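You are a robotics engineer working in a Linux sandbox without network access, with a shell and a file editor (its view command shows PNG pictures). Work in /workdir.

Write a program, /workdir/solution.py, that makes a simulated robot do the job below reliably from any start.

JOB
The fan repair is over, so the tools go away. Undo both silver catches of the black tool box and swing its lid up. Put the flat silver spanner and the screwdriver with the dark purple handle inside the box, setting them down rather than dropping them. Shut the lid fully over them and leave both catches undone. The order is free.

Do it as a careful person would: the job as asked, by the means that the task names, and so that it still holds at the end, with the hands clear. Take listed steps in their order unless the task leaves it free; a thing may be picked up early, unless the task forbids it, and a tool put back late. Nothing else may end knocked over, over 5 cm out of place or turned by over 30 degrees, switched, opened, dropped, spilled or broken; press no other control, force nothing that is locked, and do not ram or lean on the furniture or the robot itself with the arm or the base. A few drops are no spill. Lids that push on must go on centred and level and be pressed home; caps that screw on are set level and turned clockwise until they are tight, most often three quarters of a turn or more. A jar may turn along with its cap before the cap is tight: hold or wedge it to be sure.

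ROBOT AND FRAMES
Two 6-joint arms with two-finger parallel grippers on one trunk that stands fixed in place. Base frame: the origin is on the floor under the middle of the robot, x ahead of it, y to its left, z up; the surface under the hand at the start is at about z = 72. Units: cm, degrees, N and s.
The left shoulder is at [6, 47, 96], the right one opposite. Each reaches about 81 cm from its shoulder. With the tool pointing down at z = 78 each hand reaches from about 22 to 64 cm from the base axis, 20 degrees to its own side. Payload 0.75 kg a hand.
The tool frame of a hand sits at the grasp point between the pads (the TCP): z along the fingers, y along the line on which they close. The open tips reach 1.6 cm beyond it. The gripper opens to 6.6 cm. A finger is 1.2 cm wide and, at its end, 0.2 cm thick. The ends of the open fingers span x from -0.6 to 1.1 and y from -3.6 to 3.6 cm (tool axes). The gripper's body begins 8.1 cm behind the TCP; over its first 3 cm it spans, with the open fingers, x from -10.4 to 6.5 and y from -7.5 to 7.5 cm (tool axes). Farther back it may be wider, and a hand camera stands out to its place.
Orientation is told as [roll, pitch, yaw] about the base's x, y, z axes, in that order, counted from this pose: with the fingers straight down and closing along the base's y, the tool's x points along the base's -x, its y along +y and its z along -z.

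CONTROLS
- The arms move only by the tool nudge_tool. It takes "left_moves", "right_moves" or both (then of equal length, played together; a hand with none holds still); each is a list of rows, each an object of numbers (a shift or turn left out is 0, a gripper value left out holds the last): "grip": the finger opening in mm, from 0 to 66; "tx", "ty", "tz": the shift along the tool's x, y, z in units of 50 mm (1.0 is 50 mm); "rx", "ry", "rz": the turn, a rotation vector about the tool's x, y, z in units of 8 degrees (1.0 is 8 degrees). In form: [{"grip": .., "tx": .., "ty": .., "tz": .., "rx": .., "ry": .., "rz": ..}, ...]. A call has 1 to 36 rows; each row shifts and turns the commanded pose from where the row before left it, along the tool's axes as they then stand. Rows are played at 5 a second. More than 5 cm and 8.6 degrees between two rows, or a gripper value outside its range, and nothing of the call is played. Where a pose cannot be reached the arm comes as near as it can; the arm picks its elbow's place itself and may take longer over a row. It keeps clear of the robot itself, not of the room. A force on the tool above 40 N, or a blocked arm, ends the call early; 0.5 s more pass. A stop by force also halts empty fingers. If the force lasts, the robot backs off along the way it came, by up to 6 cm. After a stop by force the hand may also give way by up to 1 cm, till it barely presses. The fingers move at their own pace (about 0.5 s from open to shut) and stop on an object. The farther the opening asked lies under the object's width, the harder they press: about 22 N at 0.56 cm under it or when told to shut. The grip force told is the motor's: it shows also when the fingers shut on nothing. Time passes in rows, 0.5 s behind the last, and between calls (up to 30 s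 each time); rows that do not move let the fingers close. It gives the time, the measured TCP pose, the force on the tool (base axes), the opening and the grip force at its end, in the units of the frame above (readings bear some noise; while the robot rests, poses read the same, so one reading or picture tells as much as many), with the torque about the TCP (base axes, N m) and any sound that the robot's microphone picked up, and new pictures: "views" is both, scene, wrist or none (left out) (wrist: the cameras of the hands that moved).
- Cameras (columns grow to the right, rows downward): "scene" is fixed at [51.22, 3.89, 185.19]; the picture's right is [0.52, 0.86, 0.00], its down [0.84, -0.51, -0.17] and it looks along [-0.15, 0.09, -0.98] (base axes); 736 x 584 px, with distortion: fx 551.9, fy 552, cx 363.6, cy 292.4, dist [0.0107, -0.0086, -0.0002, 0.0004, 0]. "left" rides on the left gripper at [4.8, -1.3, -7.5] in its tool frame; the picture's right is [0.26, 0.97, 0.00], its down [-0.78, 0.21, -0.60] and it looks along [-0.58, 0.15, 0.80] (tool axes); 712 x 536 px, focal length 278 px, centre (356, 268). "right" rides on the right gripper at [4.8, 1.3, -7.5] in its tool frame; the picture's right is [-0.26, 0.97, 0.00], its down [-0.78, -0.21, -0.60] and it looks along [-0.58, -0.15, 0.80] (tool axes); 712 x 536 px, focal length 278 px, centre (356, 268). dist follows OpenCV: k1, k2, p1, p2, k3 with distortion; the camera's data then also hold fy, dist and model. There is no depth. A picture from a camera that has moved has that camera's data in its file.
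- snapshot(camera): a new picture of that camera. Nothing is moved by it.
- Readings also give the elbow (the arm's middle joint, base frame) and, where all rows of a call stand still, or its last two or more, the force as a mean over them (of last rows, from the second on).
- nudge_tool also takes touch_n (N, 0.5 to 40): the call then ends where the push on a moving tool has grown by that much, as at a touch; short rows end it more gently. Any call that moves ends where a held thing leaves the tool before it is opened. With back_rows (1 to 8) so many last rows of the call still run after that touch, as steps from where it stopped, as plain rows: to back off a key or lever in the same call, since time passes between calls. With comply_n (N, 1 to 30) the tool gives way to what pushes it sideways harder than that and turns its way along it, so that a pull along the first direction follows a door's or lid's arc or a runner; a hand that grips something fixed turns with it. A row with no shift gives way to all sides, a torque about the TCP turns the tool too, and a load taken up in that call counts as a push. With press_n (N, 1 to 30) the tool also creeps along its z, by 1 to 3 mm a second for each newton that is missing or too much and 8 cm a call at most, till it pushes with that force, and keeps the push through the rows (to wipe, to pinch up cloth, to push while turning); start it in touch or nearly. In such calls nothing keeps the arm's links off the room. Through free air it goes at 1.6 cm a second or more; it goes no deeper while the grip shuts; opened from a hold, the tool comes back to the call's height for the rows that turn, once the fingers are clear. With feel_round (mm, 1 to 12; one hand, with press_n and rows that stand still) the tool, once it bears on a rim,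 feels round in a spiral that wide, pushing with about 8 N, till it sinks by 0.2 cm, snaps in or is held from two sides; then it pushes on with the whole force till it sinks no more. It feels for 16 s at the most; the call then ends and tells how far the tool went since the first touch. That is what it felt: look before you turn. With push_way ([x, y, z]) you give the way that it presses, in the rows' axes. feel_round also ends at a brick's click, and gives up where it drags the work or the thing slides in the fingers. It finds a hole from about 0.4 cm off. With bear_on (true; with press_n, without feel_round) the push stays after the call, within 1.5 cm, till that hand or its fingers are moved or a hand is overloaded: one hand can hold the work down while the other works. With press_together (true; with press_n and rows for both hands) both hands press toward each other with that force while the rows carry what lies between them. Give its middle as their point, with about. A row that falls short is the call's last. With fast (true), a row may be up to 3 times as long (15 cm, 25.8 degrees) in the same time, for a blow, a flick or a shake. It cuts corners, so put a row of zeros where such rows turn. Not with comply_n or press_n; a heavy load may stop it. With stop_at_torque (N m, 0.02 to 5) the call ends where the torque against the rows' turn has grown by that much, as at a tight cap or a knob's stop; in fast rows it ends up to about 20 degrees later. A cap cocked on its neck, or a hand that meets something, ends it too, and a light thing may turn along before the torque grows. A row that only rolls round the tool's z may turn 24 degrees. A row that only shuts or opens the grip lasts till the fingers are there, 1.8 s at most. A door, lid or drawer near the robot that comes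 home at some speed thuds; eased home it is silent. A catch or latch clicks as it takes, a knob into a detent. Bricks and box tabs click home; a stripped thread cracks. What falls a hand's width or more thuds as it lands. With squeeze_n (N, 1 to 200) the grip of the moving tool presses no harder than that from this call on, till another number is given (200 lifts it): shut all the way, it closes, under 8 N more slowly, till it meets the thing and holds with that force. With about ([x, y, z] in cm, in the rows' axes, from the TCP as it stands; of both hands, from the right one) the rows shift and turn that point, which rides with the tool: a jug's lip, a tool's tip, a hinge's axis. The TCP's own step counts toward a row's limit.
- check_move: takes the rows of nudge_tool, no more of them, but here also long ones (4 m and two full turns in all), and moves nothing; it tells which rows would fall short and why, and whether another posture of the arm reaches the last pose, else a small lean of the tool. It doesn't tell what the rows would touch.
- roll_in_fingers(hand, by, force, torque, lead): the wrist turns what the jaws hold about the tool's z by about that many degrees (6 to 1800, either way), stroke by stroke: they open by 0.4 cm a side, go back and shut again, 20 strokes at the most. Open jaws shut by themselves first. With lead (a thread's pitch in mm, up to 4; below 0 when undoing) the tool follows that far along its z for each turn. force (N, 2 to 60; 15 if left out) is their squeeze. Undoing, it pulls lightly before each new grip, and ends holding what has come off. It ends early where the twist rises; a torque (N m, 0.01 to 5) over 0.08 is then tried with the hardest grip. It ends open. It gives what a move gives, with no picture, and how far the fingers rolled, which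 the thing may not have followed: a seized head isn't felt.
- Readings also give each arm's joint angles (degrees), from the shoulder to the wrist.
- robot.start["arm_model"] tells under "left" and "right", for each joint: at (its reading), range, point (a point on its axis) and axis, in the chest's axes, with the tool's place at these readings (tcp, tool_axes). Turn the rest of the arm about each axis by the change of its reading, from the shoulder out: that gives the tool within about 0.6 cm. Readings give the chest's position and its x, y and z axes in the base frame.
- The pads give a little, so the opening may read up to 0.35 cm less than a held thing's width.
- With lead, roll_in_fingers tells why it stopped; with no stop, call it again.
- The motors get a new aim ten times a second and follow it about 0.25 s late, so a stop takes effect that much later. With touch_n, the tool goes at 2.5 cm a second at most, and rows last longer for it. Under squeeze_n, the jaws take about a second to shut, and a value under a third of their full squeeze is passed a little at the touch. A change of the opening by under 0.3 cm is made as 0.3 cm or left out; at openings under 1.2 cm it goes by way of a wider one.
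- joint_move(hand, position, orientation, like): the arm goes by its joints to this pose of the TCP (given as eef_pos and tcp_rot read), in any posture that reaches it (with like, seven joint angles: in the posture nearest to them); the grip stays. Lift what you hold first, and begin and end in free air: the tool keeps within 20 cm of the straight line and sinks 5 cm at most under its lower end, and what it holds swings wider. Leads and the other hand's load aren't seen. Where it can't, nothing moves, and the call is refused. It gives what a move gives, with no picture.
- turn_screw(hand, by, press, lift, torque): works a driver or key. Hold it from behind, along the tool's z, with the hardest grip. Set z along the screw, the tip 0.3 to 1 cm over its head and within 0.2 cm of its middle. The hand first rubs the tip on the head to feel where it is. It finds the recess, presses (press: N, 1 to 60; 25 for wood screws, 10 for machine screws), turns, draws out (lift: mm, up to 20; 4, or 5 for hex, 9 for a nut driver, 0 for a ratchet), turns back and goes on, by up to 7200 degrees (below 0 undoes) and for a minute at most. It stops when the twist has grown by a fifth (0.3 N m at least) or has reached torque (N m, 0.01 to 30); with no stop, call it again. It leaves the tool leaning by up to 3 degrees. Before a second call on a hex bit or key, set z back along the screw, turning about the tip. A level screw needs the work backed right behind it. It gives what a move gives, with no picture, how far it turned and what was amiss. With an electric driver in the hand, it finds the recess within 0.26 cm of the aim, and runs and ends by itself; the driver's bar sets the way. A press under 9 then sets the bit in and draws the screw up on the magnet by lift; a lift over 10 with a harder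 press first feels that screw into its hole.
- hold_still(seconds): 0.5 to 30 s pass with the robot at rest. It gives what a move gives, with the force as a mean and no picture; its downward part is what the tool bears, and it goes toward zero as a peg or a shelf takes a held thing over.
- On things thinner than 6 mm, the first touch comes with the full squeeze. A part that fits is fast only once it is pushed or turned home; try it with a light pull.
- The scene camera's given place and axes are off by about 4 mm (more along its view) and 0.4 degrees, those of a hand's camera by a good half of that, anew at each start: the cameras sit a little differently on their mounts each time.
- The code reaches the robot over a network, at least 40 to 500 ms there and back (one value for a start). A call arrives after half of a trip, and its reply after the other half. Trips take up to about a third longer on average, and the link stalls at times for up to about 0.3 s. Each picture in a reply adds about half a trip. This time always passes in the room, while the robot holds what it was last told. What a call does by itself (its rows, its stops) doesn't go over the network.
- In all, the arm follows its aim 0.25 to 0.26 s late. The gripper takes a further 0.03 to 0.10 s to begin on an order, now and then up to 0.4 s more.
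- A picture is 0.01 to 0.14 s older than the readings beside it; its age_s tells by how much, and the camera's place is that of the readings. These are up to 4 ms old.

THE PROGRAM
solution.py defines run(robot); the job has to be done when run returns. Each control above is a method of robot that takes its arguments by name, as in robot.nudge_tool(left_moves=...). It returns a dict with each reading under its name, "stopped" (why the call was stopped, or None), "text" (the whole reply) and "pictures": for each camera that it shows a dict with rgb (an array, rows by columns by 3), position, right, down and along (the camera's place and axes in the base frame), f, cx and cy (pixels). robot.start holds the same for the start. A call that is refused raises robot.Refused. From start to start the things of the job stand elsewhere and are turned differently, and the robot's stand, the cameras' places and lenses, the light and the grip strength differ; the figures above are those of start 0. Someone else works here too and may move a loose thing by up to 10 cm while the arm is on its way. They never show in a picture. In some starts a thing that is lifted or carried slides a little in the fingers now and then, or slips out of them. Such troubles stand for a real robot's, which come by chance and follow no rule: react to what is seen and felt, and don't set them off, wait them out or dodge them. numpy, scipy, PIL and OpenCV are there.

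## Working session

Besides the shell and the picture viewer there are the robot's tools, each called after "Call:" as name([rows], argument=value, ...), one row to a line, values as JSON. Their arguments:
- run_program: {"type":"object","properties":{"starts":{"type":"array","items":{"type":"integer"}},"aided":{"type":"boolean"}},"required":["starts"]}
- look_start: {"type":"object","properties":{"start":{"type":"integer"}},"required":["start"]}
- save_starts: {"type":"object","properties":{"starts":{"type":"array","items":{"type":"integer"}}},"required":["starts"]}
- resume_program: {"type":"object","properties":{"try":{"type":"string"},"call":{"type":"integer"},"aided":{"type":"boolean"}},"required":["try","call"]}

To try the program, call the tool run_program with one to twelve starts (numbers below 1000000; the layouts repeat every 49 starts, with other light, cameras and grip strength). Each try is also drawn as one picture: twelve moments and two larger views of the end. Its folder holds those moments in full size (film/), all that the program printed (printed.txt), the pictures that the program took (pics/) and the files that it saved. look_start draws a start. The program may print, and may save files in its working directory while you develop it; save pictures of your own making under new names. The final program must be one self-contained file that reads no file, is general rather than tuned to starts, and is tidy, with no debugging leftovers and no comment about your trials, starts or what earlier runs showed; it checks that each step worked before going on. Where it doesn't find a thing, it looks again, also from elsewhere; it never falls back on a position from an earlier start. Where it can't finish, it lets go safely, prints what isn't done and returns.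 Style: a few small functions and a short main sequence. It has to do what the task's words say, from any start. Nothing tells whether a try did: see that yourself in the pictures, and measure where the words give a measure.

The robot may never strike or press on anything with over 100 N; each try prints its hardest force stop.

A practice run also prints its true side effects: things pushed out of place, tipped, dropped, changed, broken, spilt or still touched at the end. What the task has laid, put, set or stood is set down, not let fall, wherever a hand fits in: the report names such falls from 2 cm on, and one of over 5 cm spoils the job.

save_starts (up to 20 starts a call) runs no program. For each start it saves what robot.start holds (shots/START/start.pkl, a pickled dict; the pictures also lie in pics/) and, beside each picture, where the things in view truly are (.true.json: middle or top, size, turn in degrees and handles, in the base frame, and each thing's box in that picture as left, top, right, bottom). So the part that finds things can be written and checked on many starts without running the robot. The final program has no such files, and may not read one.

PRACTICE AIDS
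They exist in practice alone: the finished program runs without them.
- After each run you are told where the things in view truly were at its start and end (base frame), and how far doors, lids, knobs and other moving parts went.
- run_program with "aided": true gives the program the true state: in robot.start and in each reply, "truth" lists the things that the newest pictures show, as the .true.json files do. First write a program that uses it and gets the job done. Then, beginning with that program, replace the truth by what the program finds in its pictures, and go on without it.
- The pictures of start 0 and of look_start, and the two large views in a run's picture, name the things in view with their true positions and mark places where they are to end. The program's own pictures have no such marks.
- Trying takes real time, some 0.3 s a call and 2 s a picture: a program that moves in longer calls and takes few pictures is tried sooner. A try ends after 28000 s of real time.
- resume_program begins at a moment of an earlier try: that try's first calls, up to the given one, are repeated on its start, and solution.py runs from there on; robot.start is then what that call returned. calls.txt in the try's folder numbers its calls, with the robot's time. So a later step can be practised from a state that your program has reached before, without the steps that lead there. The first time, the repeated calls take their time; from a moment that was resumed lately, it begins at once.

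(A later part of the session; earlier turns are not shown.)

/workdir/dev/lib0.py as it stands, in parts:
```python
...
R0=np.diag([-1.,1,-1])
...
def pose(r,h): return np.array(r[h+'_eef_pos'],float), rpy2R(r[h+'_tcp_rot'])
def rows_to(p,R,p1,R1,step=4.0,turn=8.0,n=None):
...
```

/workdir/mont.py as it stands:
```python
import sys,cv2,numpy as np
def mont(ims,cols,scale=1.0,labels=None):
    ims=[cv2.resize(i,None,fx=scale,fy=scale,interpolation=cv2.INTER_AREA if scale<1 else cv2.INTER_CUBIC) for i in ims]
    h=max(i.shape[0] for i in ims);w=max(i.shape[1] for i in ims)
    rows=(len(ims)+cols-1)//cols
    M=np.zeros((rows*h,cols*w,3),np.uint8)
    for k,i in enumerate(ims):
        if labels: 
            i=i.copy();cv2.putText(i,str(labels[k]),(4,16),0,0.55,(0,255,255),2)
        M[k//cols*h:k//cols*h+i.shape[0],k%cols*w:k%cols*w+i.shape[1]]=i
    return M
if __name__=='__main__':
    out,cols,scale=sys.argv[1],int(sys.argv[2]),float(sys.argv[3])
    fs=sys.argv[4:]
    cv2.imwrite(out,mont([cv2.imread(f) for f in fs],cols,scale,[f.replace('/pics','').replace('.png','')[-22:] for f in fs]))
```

Call:
run_program(starts=[4], aided=true)

```text
start 4: the program ran to its end; ended at 26 s after 16 calls; force stops 0; side effects: none; picture: runs/005_start4/film.png
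truly, at the start (base frame, cm): left tool box catch middle [39.6, 6.2, 84.3], turned to 0.0 degrees (shut 0.0, open 100.0); right tool box catch middle [39.6, -16.2, 84.3], turned to 0.0 degrees (shut 0.0, open 100.0); tool box lid middle [50.8, -5.0, 88.7], turned to -0.0 degrees (shut 0.0, open 105.0); spanner middle [39.8, 20.7, 72.4], turned -7.0 degrees; tool box middle [50.9, -5.0, 78.1], turned -90.0 degrees; cross-head screwdriver middle [33.6, -0.7, 73.5], turned -71.0 degrees
truly, at the end (base frame, cm): left tool box catch middle [39.6, 6.2, 84.3], turned to 0.0 degrees (shut 0.0, open 100.0); right tool box catch middle [39.6, -16.2, 84.3], turned to 0.0 degrees (shut 0.0, open 100.0); tool box lid middle [50.8, -5.0, 88.7], turned to -0.0 degrees (shut 0.0, open 105.0); spanner middle [39.8, 20.7, 72.4], turned -7.0 degrees; tool box middle [50.9, -5.0, 78.1], turned -90.0 degrees; cross-head screwdriver middle [33.6, -0.7, 73.5], turned -71.0 degrees; steel parts dish middle [58.0, 22.0, 73.3], turned -90.0 degrees
truly, parts that move: left tool box catch turns from 0 (shut) to 100 (open) degrees: 0 at the start, 0 to 0 on the way, 0 at the end; right tool box catch turns from 0 (shut) to 100 (open) degrees: 0 at the start, 0 to 0 on the way, 0 at the end; tool box lid turns from 0 (shut) to 105 (open) degrees: -0 at the start, -0 to -0 on the way, -0 at the end
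right want [ 30. -47. 115.] err [ 0.13  0.02 -0.3 ] [ 0.6  0.9 -0.1] F [10.1, 1.2, 10.1] gap 6.6 None 2.4 [-0.5, -19.4, 0.0, 93.1, 0.7, 107.2, -0.3]
left want [ 36.  30. 105.] err [-0.03 -0.39 -0.73] [0.  1.2 0. ] F [14.2, -8.2, 5.3] gap 0.0 None 4.4 [29.7, -1.6, 0.0, 95.3, 0.6, 87.4, 29.7]
[[ 0.   -1.    0.  ]
 [-0.29  0.   -0.96]
 [ 0.96  0.   -0.29]] [ 15.5   34.18   0.   123.42  97.84  68.7   23.21]
left want [ 38.  25. 100.] err [0.03 0.32 1.19] [-0.47 -2.28 -0.93] F [1.8, 0.9, 5.1] gap 0.0 None 7.8 [4.5, 5.2, 0.0, 123.0, 79.6, 76.9, 51.1]
left want [38. 19. 85.] err [-0.53 -0.15 -0.07] [-0.64  1.05  0.75] F [-9.9, 4.1, 6.7] gap 0.0 None 9.4 [15.9, 32.3, 0.0, 125.1, 98.8, 69.0, 24.3]
left want [37. 12. 83.] err [ 0.19  0.22 -0.07] [0.2  0.23 0.03] F [-9.0, 5.1, 7.2] gap 0.0 None 10.5 [26.7, 37.3, 0.0, 119.1, 108.0, 64.1, 23.6]
left want [37. 20. 90.] err [ 0.34 -0.25 -1.04] [0.39 0.65 0.19] F [10.2, -4.3, -10.0] gap 0.0 None 11.8 [14.6, 24.1, 0.0, 126.6, 94.2, 68.1, 31.4]
left want [50. 20. 92.] err [-0.47  0.04  1.01] [-0.22 -0.77 -0.11] F [-14.8, 2.1, 4.1] gap 0.0 None 13.2 [10.2, 32.8, 0.0, 97.3, 83.6, 71.8, 51.6]
left want [61. 20. 88.] err [-0.12 -0.13  0.01] [-0.1  -0.09 -0.01] F [-23.0, 2.8, 5.0] gap 0.0 None 14.7 [8.3, 57.8, 0.0, 58.5, 78.4, 75.5, 66.3]
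left want [ 50.  20. 105.] err [ 0.91  0.23 -1.31] [-0.06  1.38  0.3 ] F [17.7, -3.2, -2.6] gap 6.6 None 16.5 [9.6, 24.5, 0.0, 87.9, 77.8, 75.3, 72.0]
left want [ 40.   0. 105.] err [-0.42  0.12  0.26] [ 0.98 -0.86 -0.63] F [-7.4, 6.8, -3.4] gap 6.6 None 18.3 [39.6, 19.8, 0.0, 91.4, 85.0, 47.9, 76.0]
right want [ 42. -12. 103.] err [-0.29 -0.15  0.3 ] [-0.4 -0.5  0.2] F [-14.9, -15.8, -8.4] gap 6.6 None 20.9 [44.5, 30.1, 0.0, 51.7, -0.6, 98.2, 44.2]
right want [ 42. -12. 103.] err [-0.06  0.22 -0.03] [-0.2 -0.2 -0.5] F [-13.7, -12.6, -6.3] gap 6.6 None 24.1 [44.5, 31.2, 0.0, 50.4, -0.3, 98.4, -45.0]
right want [ 42. -12. 103.] err [ 0.1   0.13 -0.07] [0.1 0.  0.4] F [2.4, 3.6, 5.5] gap 0.0 None 25.6 [44.2, 31.3, 0.0, 50.4, 0.0, 98.3, -46.3]
dict_keys(['stopped', 'text', 'taken', 'truth', 'pictures'])
```

```bash
cd /workdir; P=runs/005_start4/pics; ls $P/*.png; python3 mont.py v/a.png 3 0.9 $(ls $P/*_left.png | tail -n +2 | head -9)
```

```text
runs/005_start4/pics/000_left.png
runs/005_start4/pics/000_right.png
runs/005_start4/pics/000_scene.png
runs/005_start4/pics/005_left.png
runs/005_start4/pics/005_scene.png
runs/005_start4/pics/006_left.png
runs/005_start4/pics/007_left.png
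runs/005_start4/pics/008_left.png
runs/005_start4/pics/009_left.png
runs/005_start4/pics/013_right.png
runs/005_start4/pics/015_left.png
runs/005_start4/pics/016_right.png
runs/005_start4/pics/017_left.png
runs/005_start4/pics/018_right.png
runs/005_start4/pics/019_left.png
```

View /workdir/v/a.png

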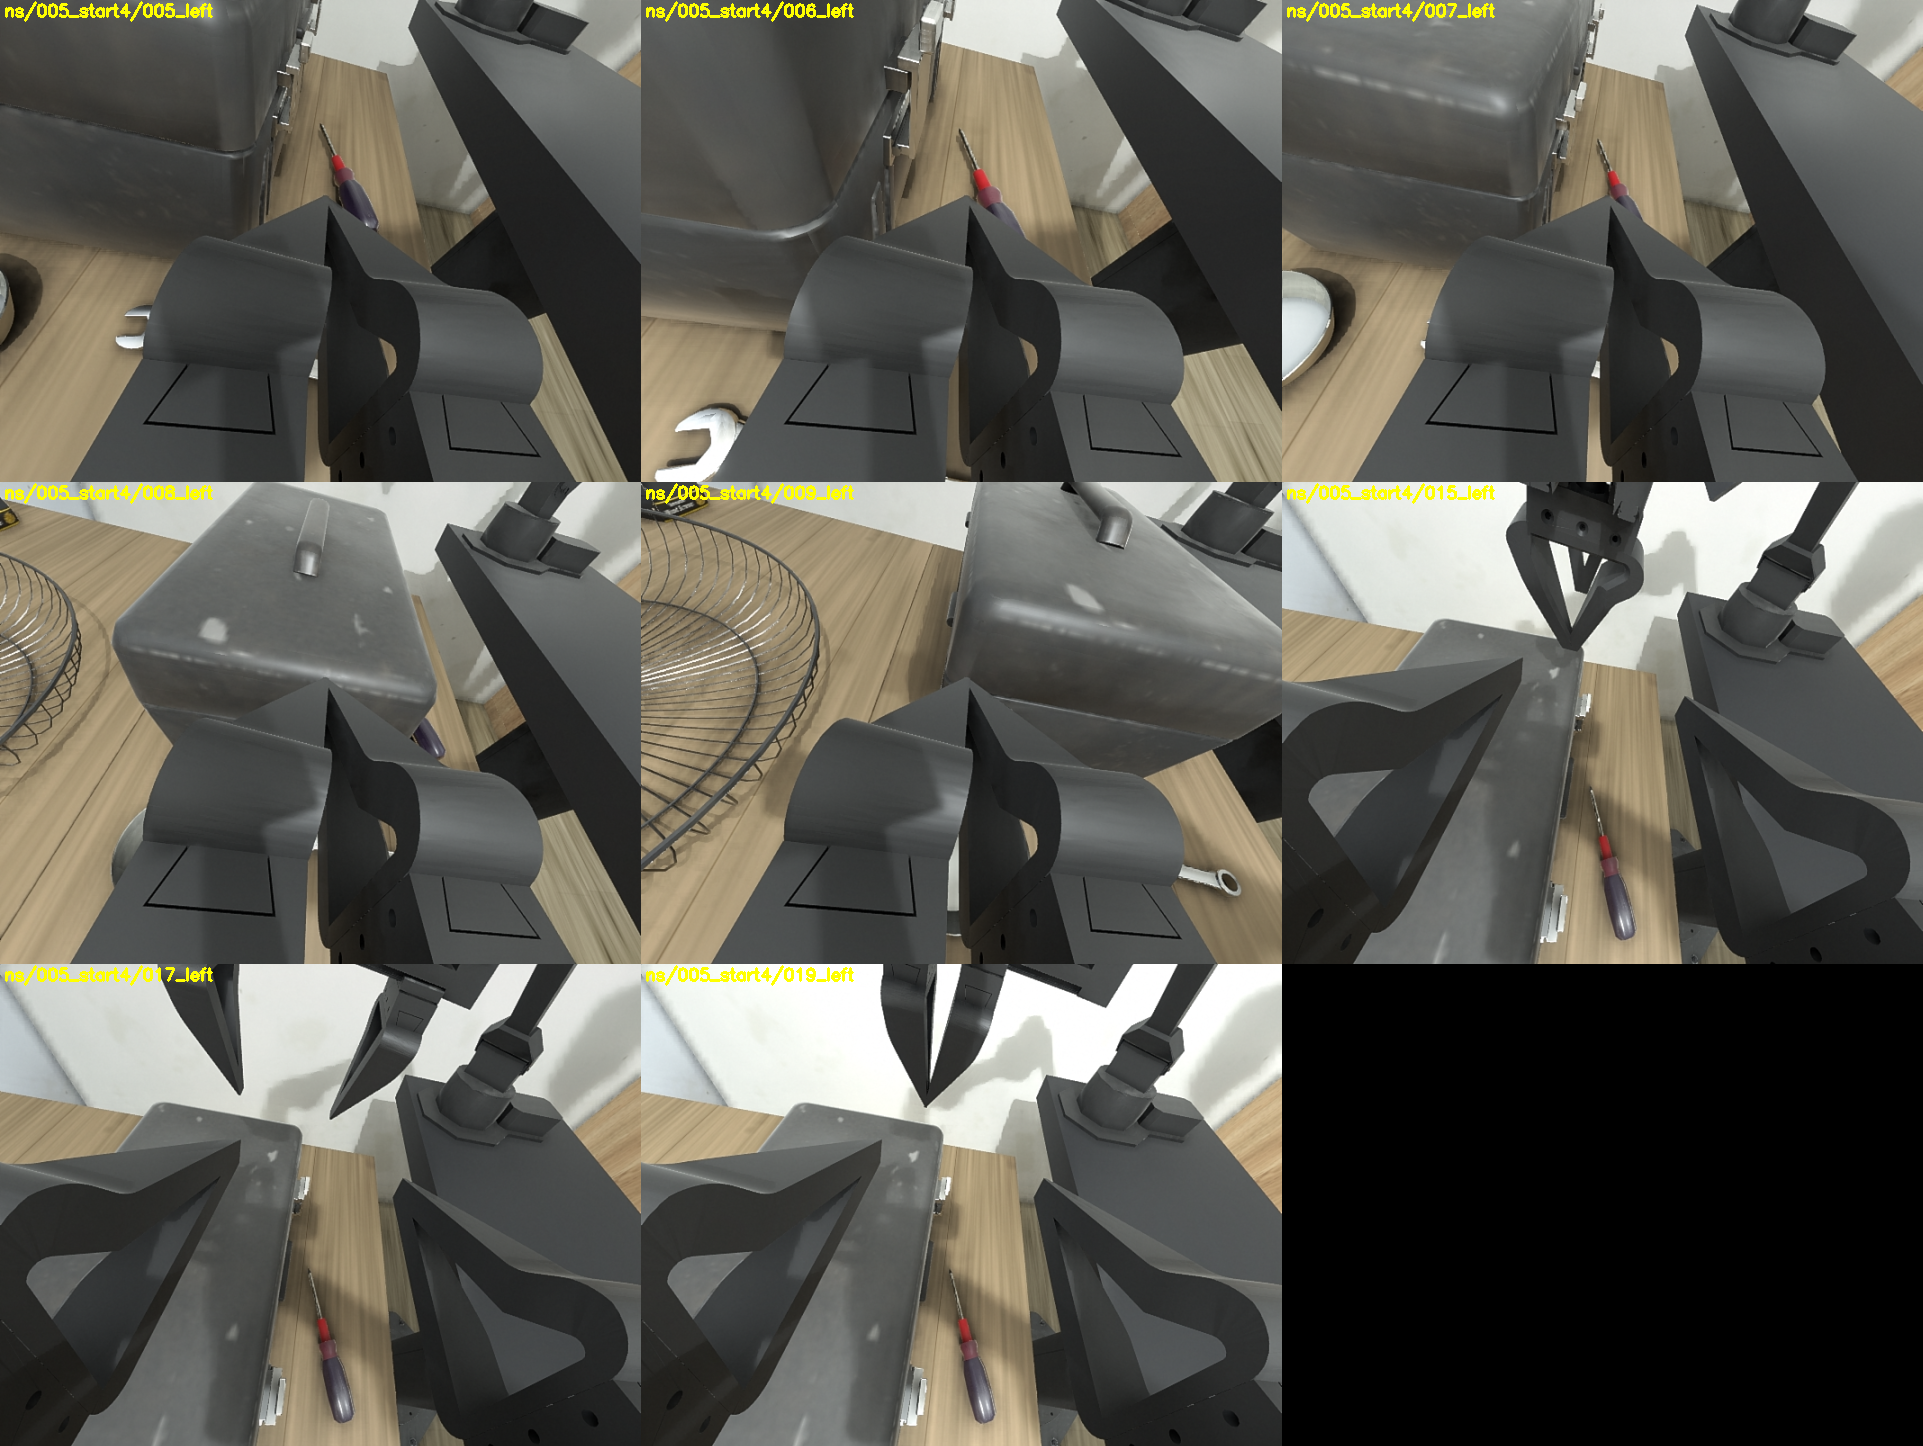

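```bash
cd /workdir; cat > crop.py <<'E'
import cv2,numpy as np,sys
from mont import mont
def crop(f,x0,y0,x1,y1,s=4,g=1.0,grid=20):
    im=cv2.imread(f) if isinstance(f,str) else f
    c=im[y0:y1,x0:x1]
    c=(255*(c/255.)**g).astype(np.uint8)
    c=cv2.resize(c,None,fx=s,fy=s,interpolation=cv2.INTER_CUBIC)
    for x in range((x0//grid+1)*grid,x1,grid):
        X=int((x-x0+.5)*s); cv2.line(c,(X,0),(X,8),(0,255,255),1); cv2.putText(c,str(x),(X-12,20),0,.38,(0,255,255),1)
    for y in range((y0//grid+1)*grid,y1,grid):
        Y=int((y-y0+.5)*s); cv2.line(c,(0,Y),(8,Y),(0,255,255),1); cv2.putText(c,str(y),(10,Y+4),0,.38,(0,255,255),1)
    return c
E
python3 - <<'E'
from crop import *
P='runs/005_start4/pics/'
cv2.imwrite('v/a.png',mont([crop(P+'006_left.png',230,0,380,200,4,.7),crop(P+'005_left.png',250,0,400,200,4,.7),crop(P+'007_left.png',250,0,400,200,4,.7),crop(P+'015_left.png',240,0,410,200,4,.7),crop(P+'019_left.png',240,0,410,200,4,.7),crop(P+'015_left.png',240,336,410,536,4,.7)],3))
E
```

```text
(no output)
```

View /workdir/v/a.png

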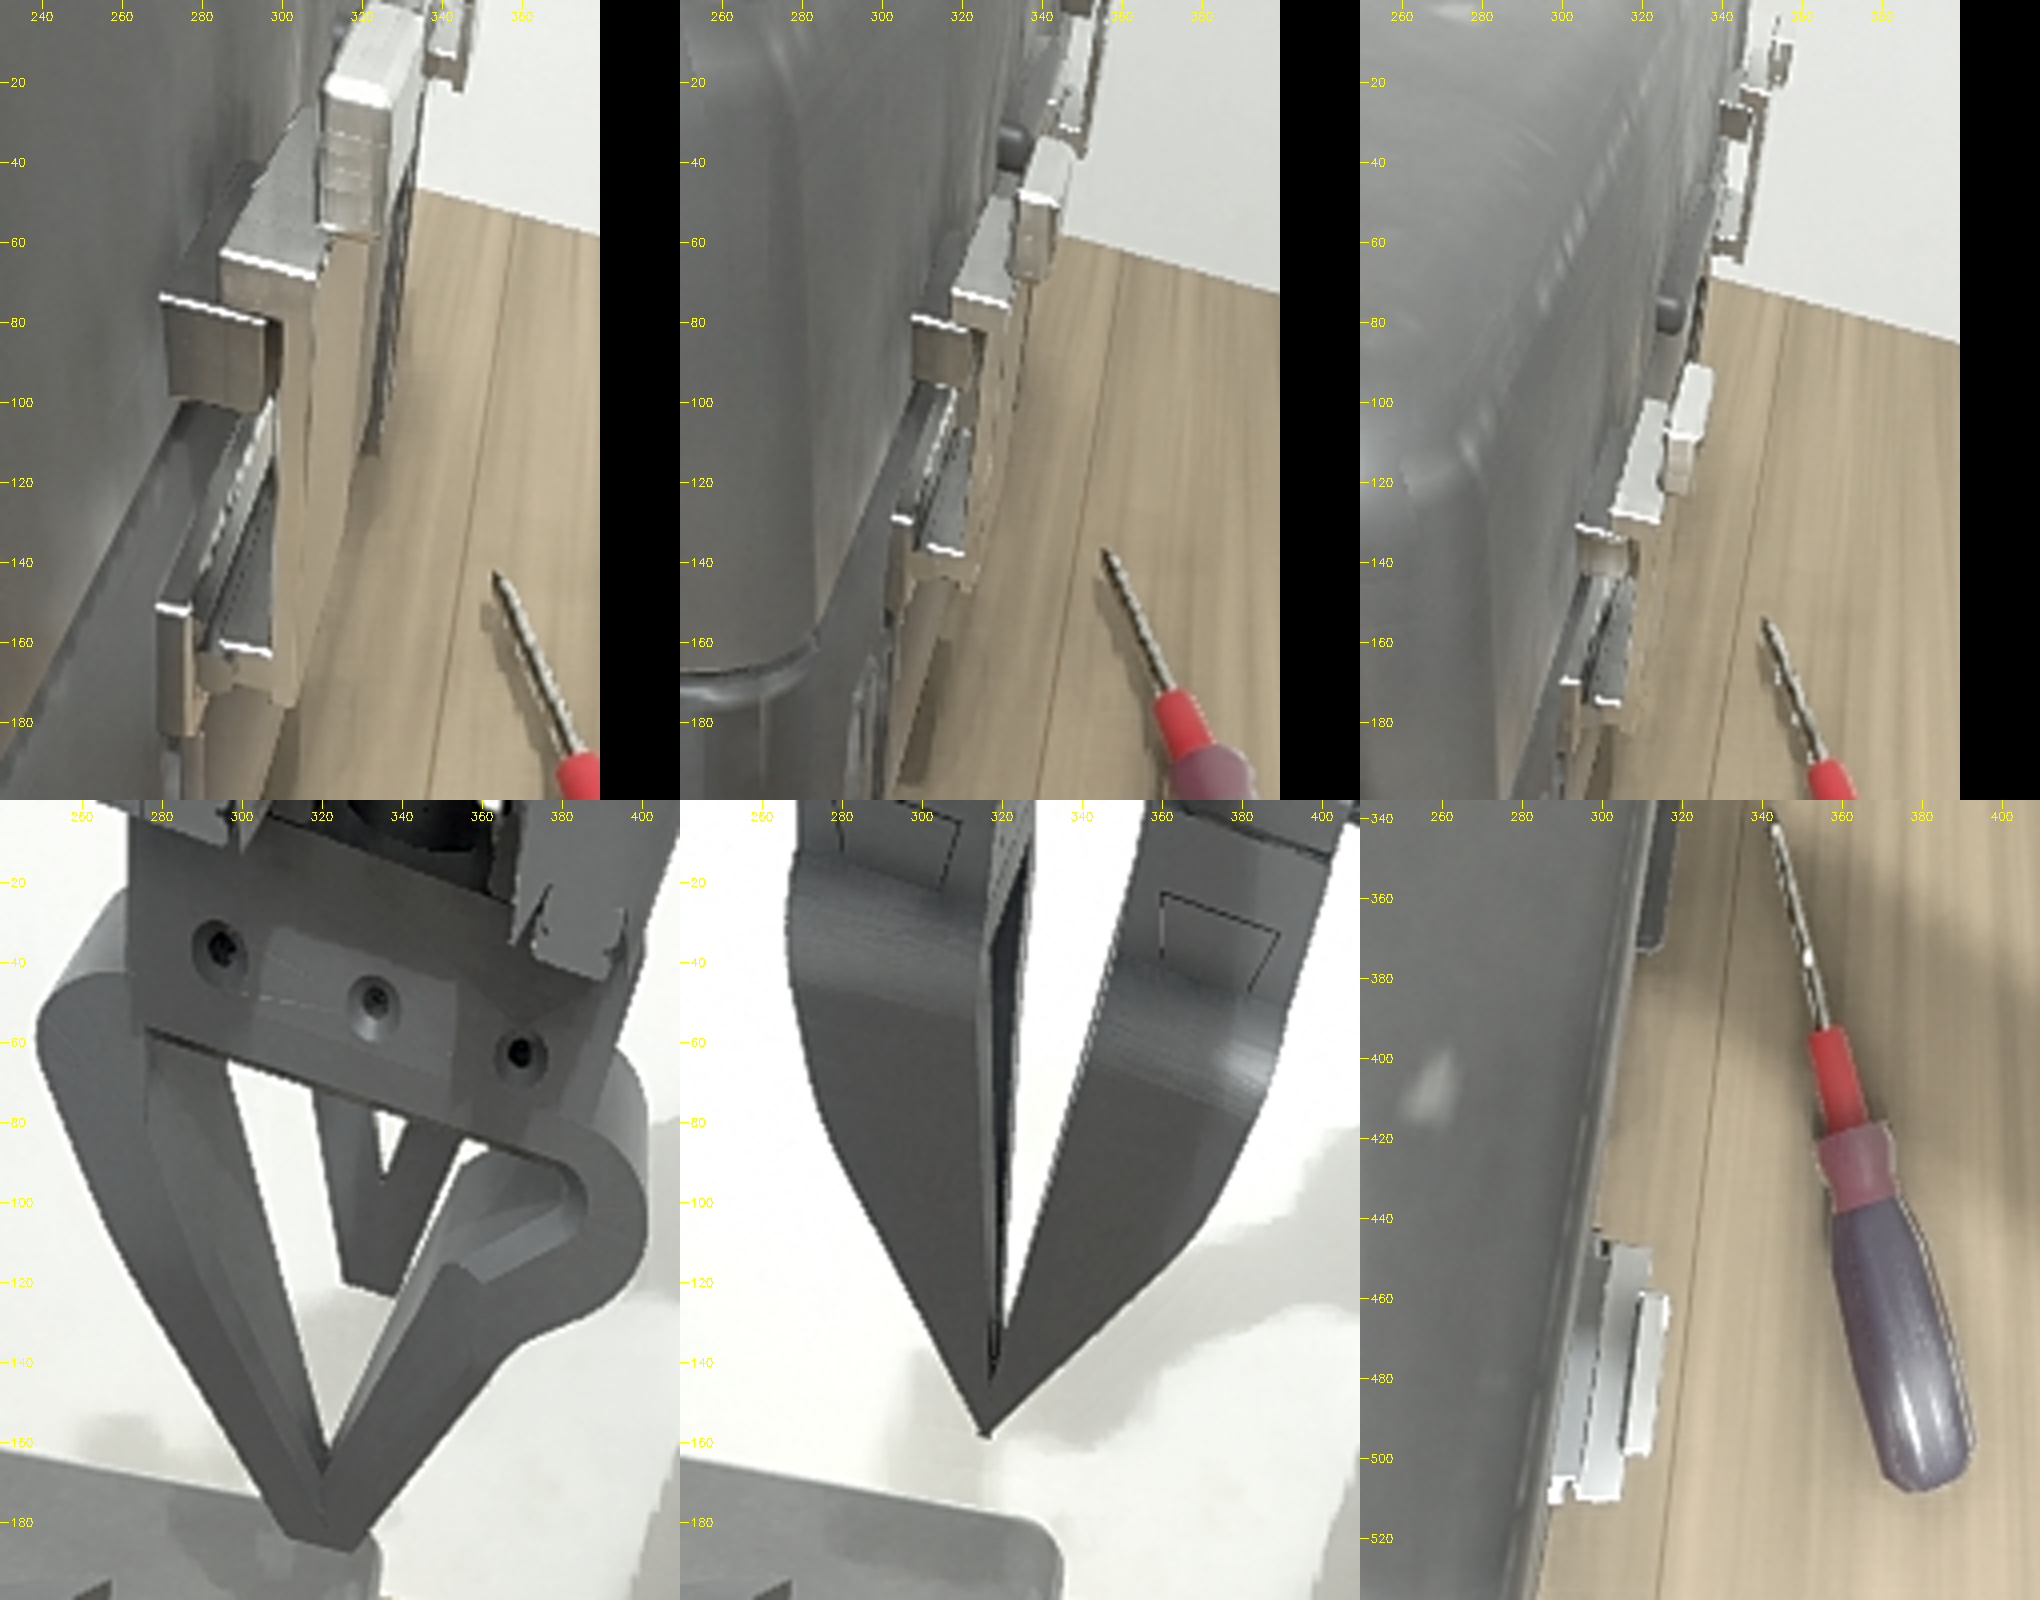

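```bash
cd /workdir; cat > dev/cam.py <<'E'
import json,cv2,numpy as np,sys
sys.path.insert(0,'/workdir/dev'); sys.path.insert(0,'/workdir')
from lib0 import *
def load(f):
    c=json.load(open(f+'.json'))
    for k in ['position','right','down','along']: c[k]=np.array(c[k])
    c['bgr']=cv2.imread(f+'.png'); c['rgb']=c['bgr'][...,::-1].copy(); return c
def proj(c,P):
    P=np.asarray(P,float)-c['position']
    x,y,z=P@c['right'],P@c['down'],P@c['along']; x=x/z;y=y/z
    if 'dist' in c:
        k1,k2,p1,p2,k3=c['dist']; r=x*x+y*y; g=1+k1*r+k2*r*r+k3*r**3
        x,y=x*g+2*p1*x*y+p2*(r+2*x*x), y*g+p1*(r+2*y*y)+2*p2*x*y
    return np.stack([c['cx']+c['f']*x,c['cy']+c.get('fy',c['f'])*y],-1)
def ray(c,uv):
    uv=np.asarray(uv,float)
    return ((uv[...,0:1]-c['cx'])/c['f'])*c['right']+((uv[...,1:2]-c['cy'])/c.get('fy',c['f']))*c['down']+c['along']
def hit(c,uv,n,d):
    r=ray(c,uv); n=np.asarray(n,float); t=(d-c['position']@n)/(r@n); return c['position']+r*np.asarray(t)[...,None]
def rrect(a,b,r,z,n=6):
    P=[]
    for k,(sx,sy) in enumerate([(1,1),(-1,1),(-1,-1),(1,-1)]):
        for t in np.linspace(0,90,n)+90*k: P.append([sx*(a-r)+r*np.cos(np.radians(t)),sy*(b-r)+r*np.sin(np.radians(t)),z])
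    return np.array(P+P[:1])
def dens(P,n=20): return np.concatenate([np.linspace(a,b,n) for a,b in zip(P[:-1],P[1:])])
def draw(im,c,P,col,s=1):
    P=dens(np.asarray(P,float)); ok=(P-c['position'])@c['along']>1
    uv=(proj(c,P)+.5)*s-.5
    for a,b,o in zip(uv[:-1],uv[1:],ok[:-1]&ok[1:]):
        if o and np.abs(a).max()<1e4: cv2.line(im,tuple(np.round(a*16).astype(int).tolist()),tuple(np.round(b*16).astype(int).tolist()),col,1,cv2.LINE_AA,4)
E
python3 - <<'E'
import sys; sys.path.insert(0,'dev')
from cam import *
from mont import mont
ims=[]
for f in ['runs/005_start4/pics/005_scene','runs/005_start4/pics/008_left','runs/005_start4/pics/007_left','runs/005_start4/pics/009_left','runs/005_start4/pics/013_right','runs/005_start4/pics/000_left']:
    c=load(f); im=cv2.resize(c['bgr'],None,fx=1.3,fy=1.3)
    for z,col in [(72,(0,255,0)),(84.3,(0,0,255)),(91,(255,255,0))]:
        draw(im,c,rrect(10.5,20,1.5,z)+[50.9,-5,0],col,1.3)
    for y in (6.2,-16.2): draw(im,c,[[39.25,y-1.1,87.1],[39.25,y+1.1,87.1]],(255,0,255),1.3)
    ims.append(im)
cv2.imwrite('v/a.png',mont(ims,2))
E
```

```text
(no output)
```

View /workdir/v/a.png

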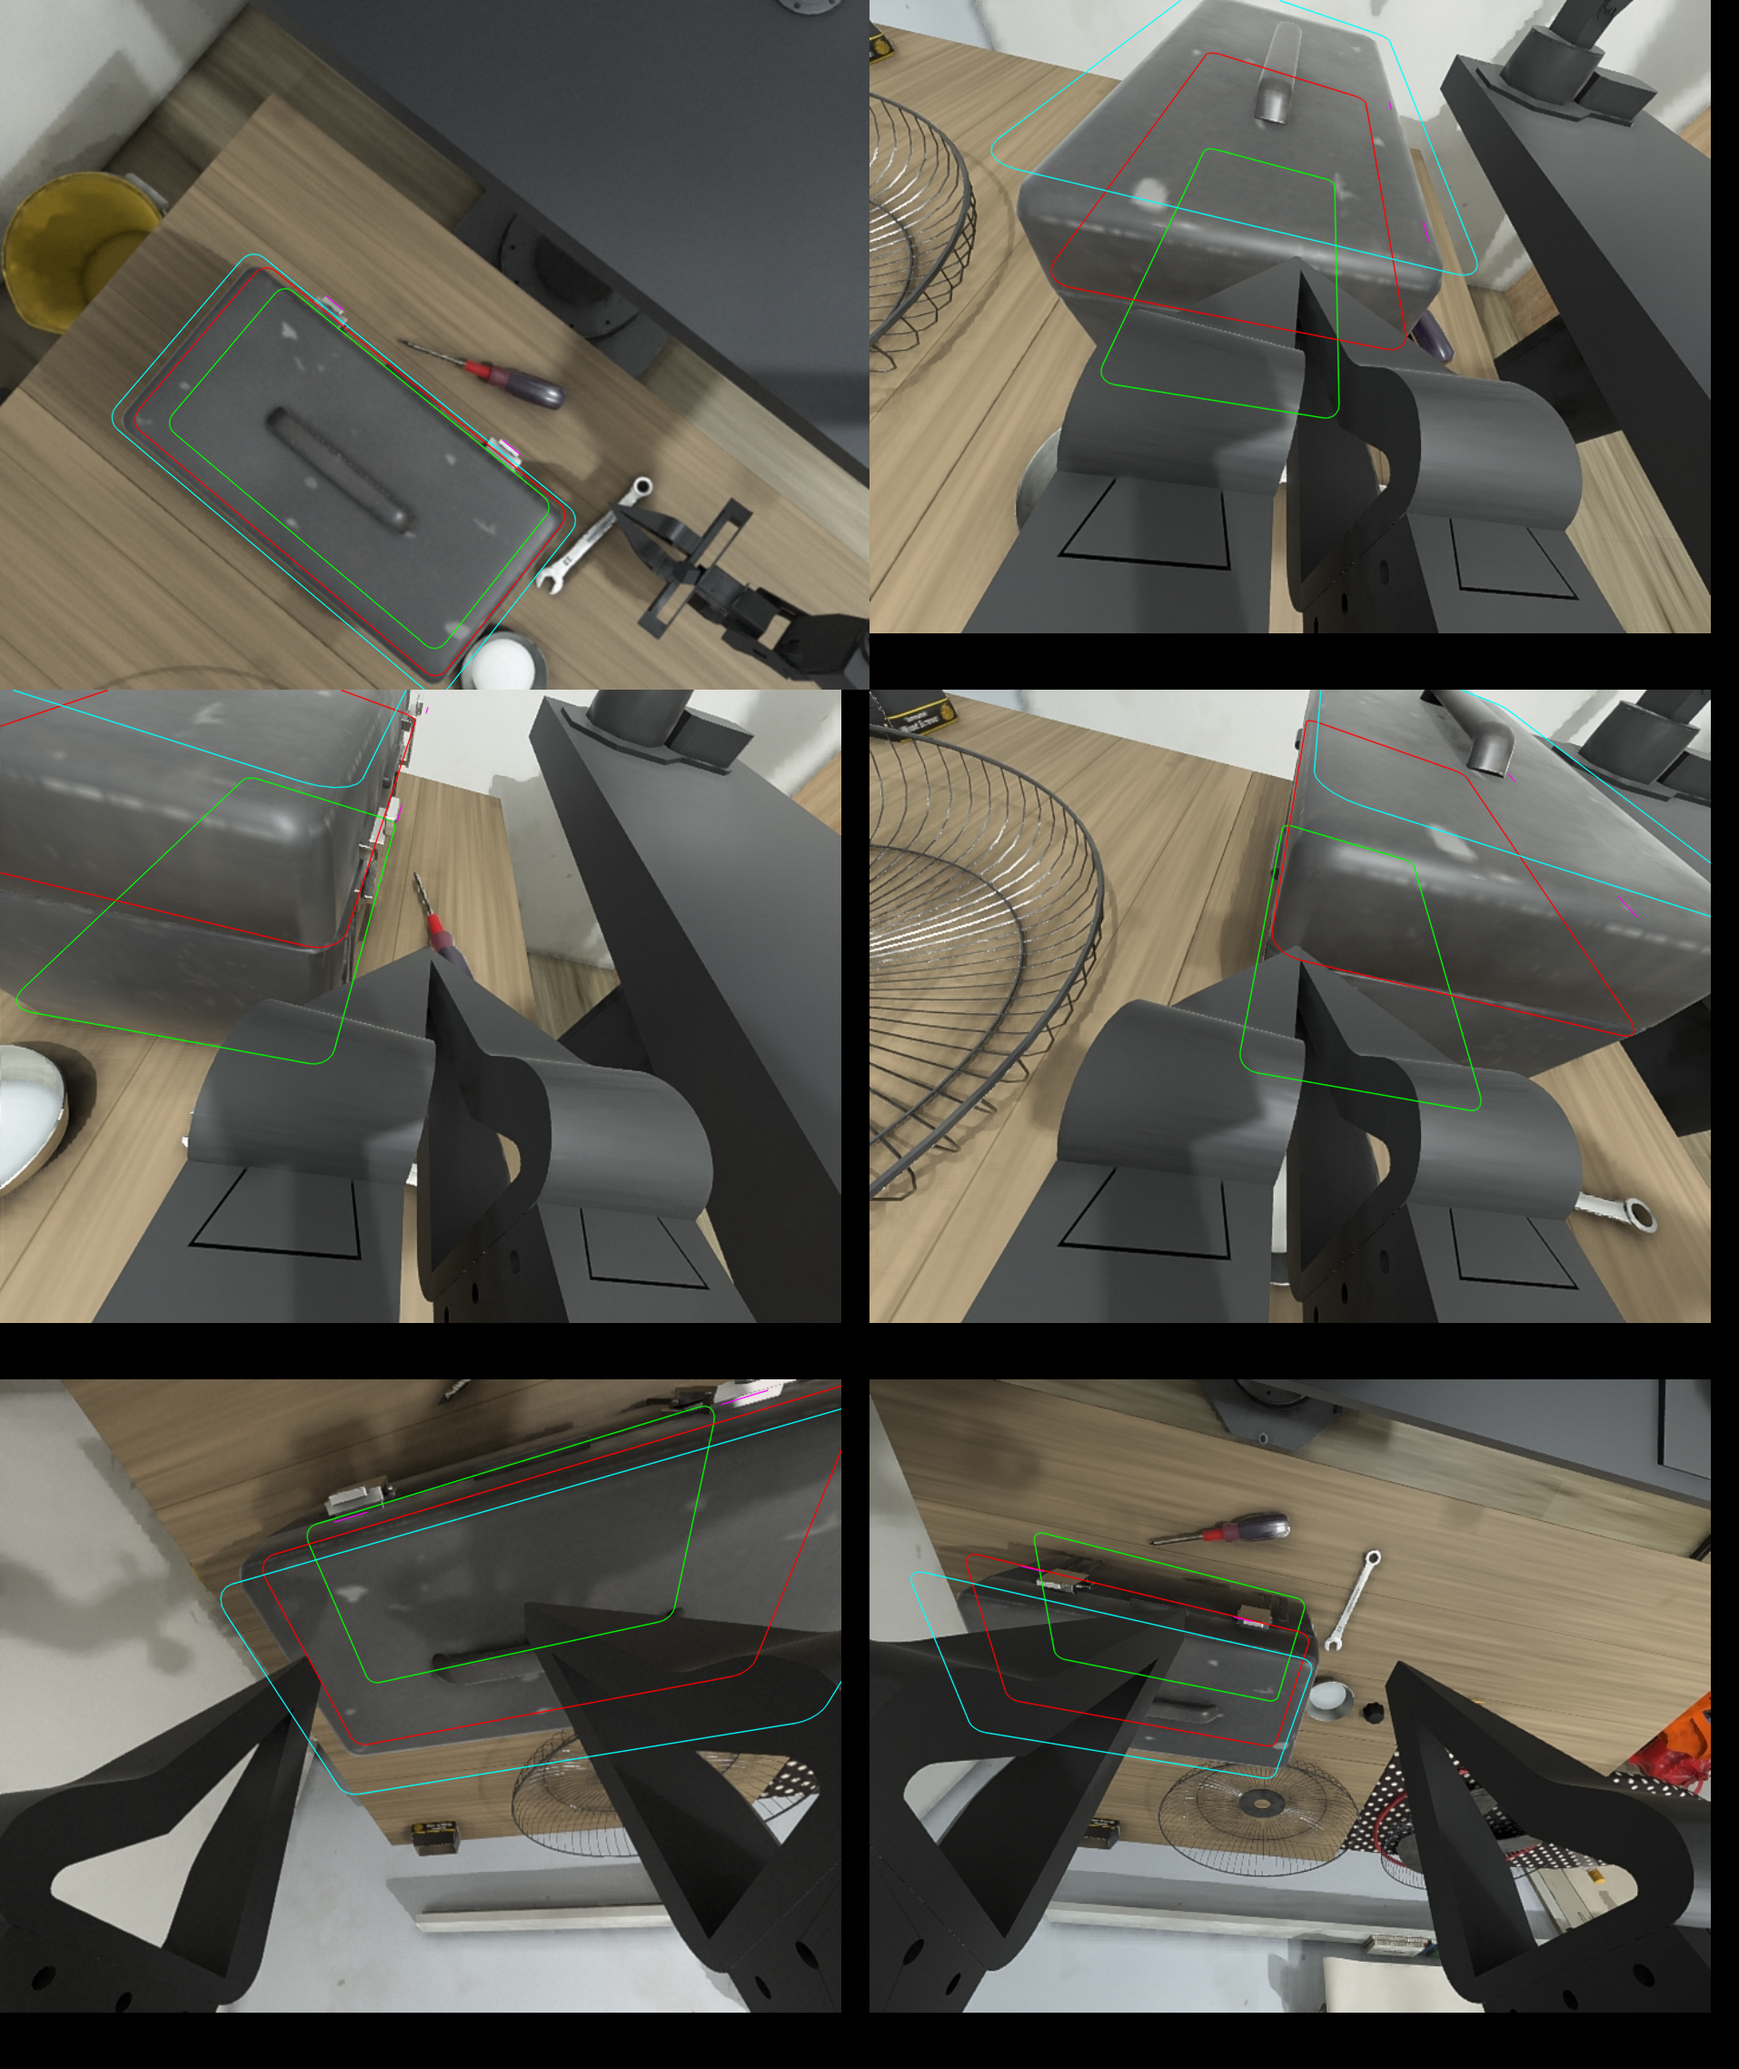

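```bash
cd /workdir; cat > dev/e3.py <<'E'
def run(robot):
    r=robot.start; h='right'
    cp,cR=pose(r,h)
    def cmd(p1,R1,extra=0,tag='',**k):
        nonlocal r,cp,cR
        p1=np.array(p1,float)
        r=robot.nudge_tool(right_moves=rows_to(cp,cR,p1,R1)+[{}]*extra,**k)
        cp,cR=p1,R1
        p,R=pose(r,h)
        print(tag,'cmd',cp,'meas',p,'lag',p-cp,np.degrees(Rot.from_matrix(R@cR.T).as_rotvec()),'F',r[h+'_force'],r['t'],r['stopped'])
    cmd([38,-16,100],R0)
    for i in range(3): cmd(cp,R0,extra=4,tag='wait')
    for ax in range(3):
        for sg in (1,-1):
            for i in range(6): cmd(cp+sg*0.3*np.eye(3)[ax],R0,tag='step')
    for tgt in ([42,-20,95],[38,-10,103],[30,-25,90],[45,-15,98],[45.5,-15,98],[45.5,-15,97.5],[45.2,-15.3,98]):
        tgt=np.array(tgt,float); print('target',tgt)
        cmd(tgt,R0)
        for i in range(5):
            p,R=pose(r,h)
            cmd(cp+(tgt-p),R0@R.T@cR,tag='  fix')
    print(r['text'])
E
cat dev/lib0.py dev/e3.py > solution.py
```

```text
(no output)
```

Call:
run_program(starts=[4])

```text
start 4: the program ran to its end; ended at 72 s after 82 calls; force stops 0; side effects: none; picture: runs/006_start4/film.png
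truly, at the start (base frame, cm): left tool box catch middle [39.6, 6.2, 84.3], turned to 0.0 degrees (shut 0.0, open 100.0); right tool box catch middle [39.6, -16.2, 84.3], turned to 0.0 degrees (shut 0.0, open 100.0); tool box lid middle [50.8, -5.0, 88.7], turned to -0.0 degrees (shut 0.0, open 105.0); spanner middle [39.8, 20.7, 72.4], turned -7.0 degrees; tool box middle [50.9, -5.0, 78.1], turned -90.0 degrees; cross-head screwdriver middle [33.6, -0.7, 73.5], turned -71.0 degrees
truly, at the end (base frame, cm): left tool box catch middle [39.6, 6.2, 84.3], turned to 0.0 degrees (shut 0.0, open 100.0); right tool box catch middle [39.6, -16.2, 84.3], turned to 0.0 degrees (shut 0.0, open 100.0); tool box lid middle [50.8, -5.0, 88.7], turned to -0.0 degrees (shut 0.0, open 105.0); spanner middle [39.8, 20.7, 72.4], turned -7.0 degrees; tool box middle [50.9, -5.0, 78.1], turned -90.0 degrees; cross-head screwdriver middle [33.6, -0.7, 73.5], turned -71.0 degrees
truly, parts that move: left tool box catch turns from 0 (shut) to 100 (open) degrees: 0 at the start, 0 to 0 on the way, 0 at the end; right tool box catch turns from 0 (shut) to 100 (open) degrees: 0 at the start, 0 to 0 on the way, 0 at the end; tool box lid turns from 0 (shut) to 105 (open) degrees: -0 at the start, -0 to -0 on the way, -0 at the end
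-11.6, -4.4] 61.1 None
  fix cmd [ 45.7  -15.06  97.79] meas [ 45.59 -15.02  97.7 ] lag [-0.11  0.04 -0.09] [0.2 0.4 0. ] F [9.0, 7.5, 5.2] 61.9 None
target [ 45.5 -15.   97.5]
 cmd [ 45.5 -15.   97.5] meas [ 45.5  -15.07  97.25] lag [ 0.   -0.07 -0.25] [-0.2  0.3  0. ] F [11.0, 7.7, 6.1] 62.7 None
  fix cmd [ 45.5  -14.93  97.75] meas [ 45.5  -15.07  97.24] lag [ 0.   -0.14 -0.51] [-0.4  0.6  0. ] F [-8.7, -8.4, -4.8] 63.5 None
  fix cmd [ 45.5  -14.86  98.01] meas [ 45.52 -15.01  97.36] lag [ 0.02 -0.15 -0.65] [-0.4  0.8  0. ] F [-8.4, -7.6, -5.4] 64.3 None
  fix cmd [ 45.48 -14.85  98.15] meas [ 45.57 -14.95  97.49] lag [ 0.09 -0.1  -0.66] [-0.4  0.9  0. ] F [-4.5, -4.4, -4.4] 65.1 None
  fix cmd [ 45.41 -14.9   98.16] meas [ 45.56 -14.95  97.48] lag [ 0.15 -0.05 -0.68] [-0.4  1.   0. ] F [12.9, 9.8, 3.1] 65.9 None
  fix cmd [ 45.35 -14.95  98.18] meas [ 45.53 -14.97  97.44] lag [ 0.18 -0.02 -0.74] [-0.4  1.1  0.1] F [13.7, 10.8, 4.2] 66.7 None
target [ 45.2 -15.3  98. ]
 cmd [ 45.2 -15.3  98. ] meas [ 45.32 -15.14  96.99] lag [ 0.12  0.16 -1.01] [-0.5  0.7  0.1] F [15.2, 12.3, 3.6] 67.5 None
  fix cmd [ 45.08 -15.46  99.01] meas [ 45.1  -15.32  97.26] lag [ 0.02  0.14 -1.75] [-1.3   1.8   0.11] F [4.7, 4.4, -5.1] 68.3 None
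  fix cmd [ 45.18 -15.44  99.75] meas [ 45.15 -15.29  98.24] lag [-0.03  0.15 -1.51] [-1.    1.6   0.11] F [13.5, 12.2, 1.4] 69.1 None
  fix cmd [ 45.23 -15.45  99.51] meas [ 45.19 -15.31  98.27] lag [-0.04  0.14 -1.24] [-0.6   1.3   0.11] F [2.3, 2.3, -4.4] 69.9 None
  fix cmd [ 45.24 -15.44  99.24] meas [ 45.16 -15.34  98.3 ] lag [-0.08  0.1  -0.94] [-0.3   1.1   0.11] F [-0.2, 0.6, -4.5] 70.8 None
  fix cmd [ 45.28 -15.4   98.94] meas [ 45.24 -15.43  98.32] lag [-0.04 -0.03 -0.62] [-0.3  0.7  0.2] F [-7.3, -6.6, -6.5] 71.6 None
t: 71.6
left_eef_pos: [27.76, 8.42, 115.46]
left_tcp_rot: [0.6, 0.6, -0.1]
left_force: [3.0, -4.5, 3.1]
left_torque: [0.09, 0.0, -0.01]
left_finger_gap: 6.6
left_grip_force: 0.1
left_joint angles: [60.5, 26.6, 0.0, 32.9, 0.3, 121.4, 60.5]
left_elbow: [15.21, 30.7, 120.19]
right_eef_pos: [45.24, -15.43, 98.32]
right_tcp_rot: [0.0, -0.4, 0.1]
right_force: [-7.3, -6.6, -6.5]
right_torque: [0.24, -0.1, -0.02]
right_finger_gap: 6.6
right_grip_force: 0.1
right_joint angles: [38.9, 30.3, 0.0, 60.9, -0.2, 88.6, 38.8]
right_elbow: [21.81, -34.3, 118.89]
right joints allow a turn about the tool's z of: [130.0, -210.0]
chest position: [0.0, -0.01, 96.02]
chest axes: [[1.0, 0.0, 0.0], [0.0, 1.0, 0.0], [0.0, 0.0, 1.0]]
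```

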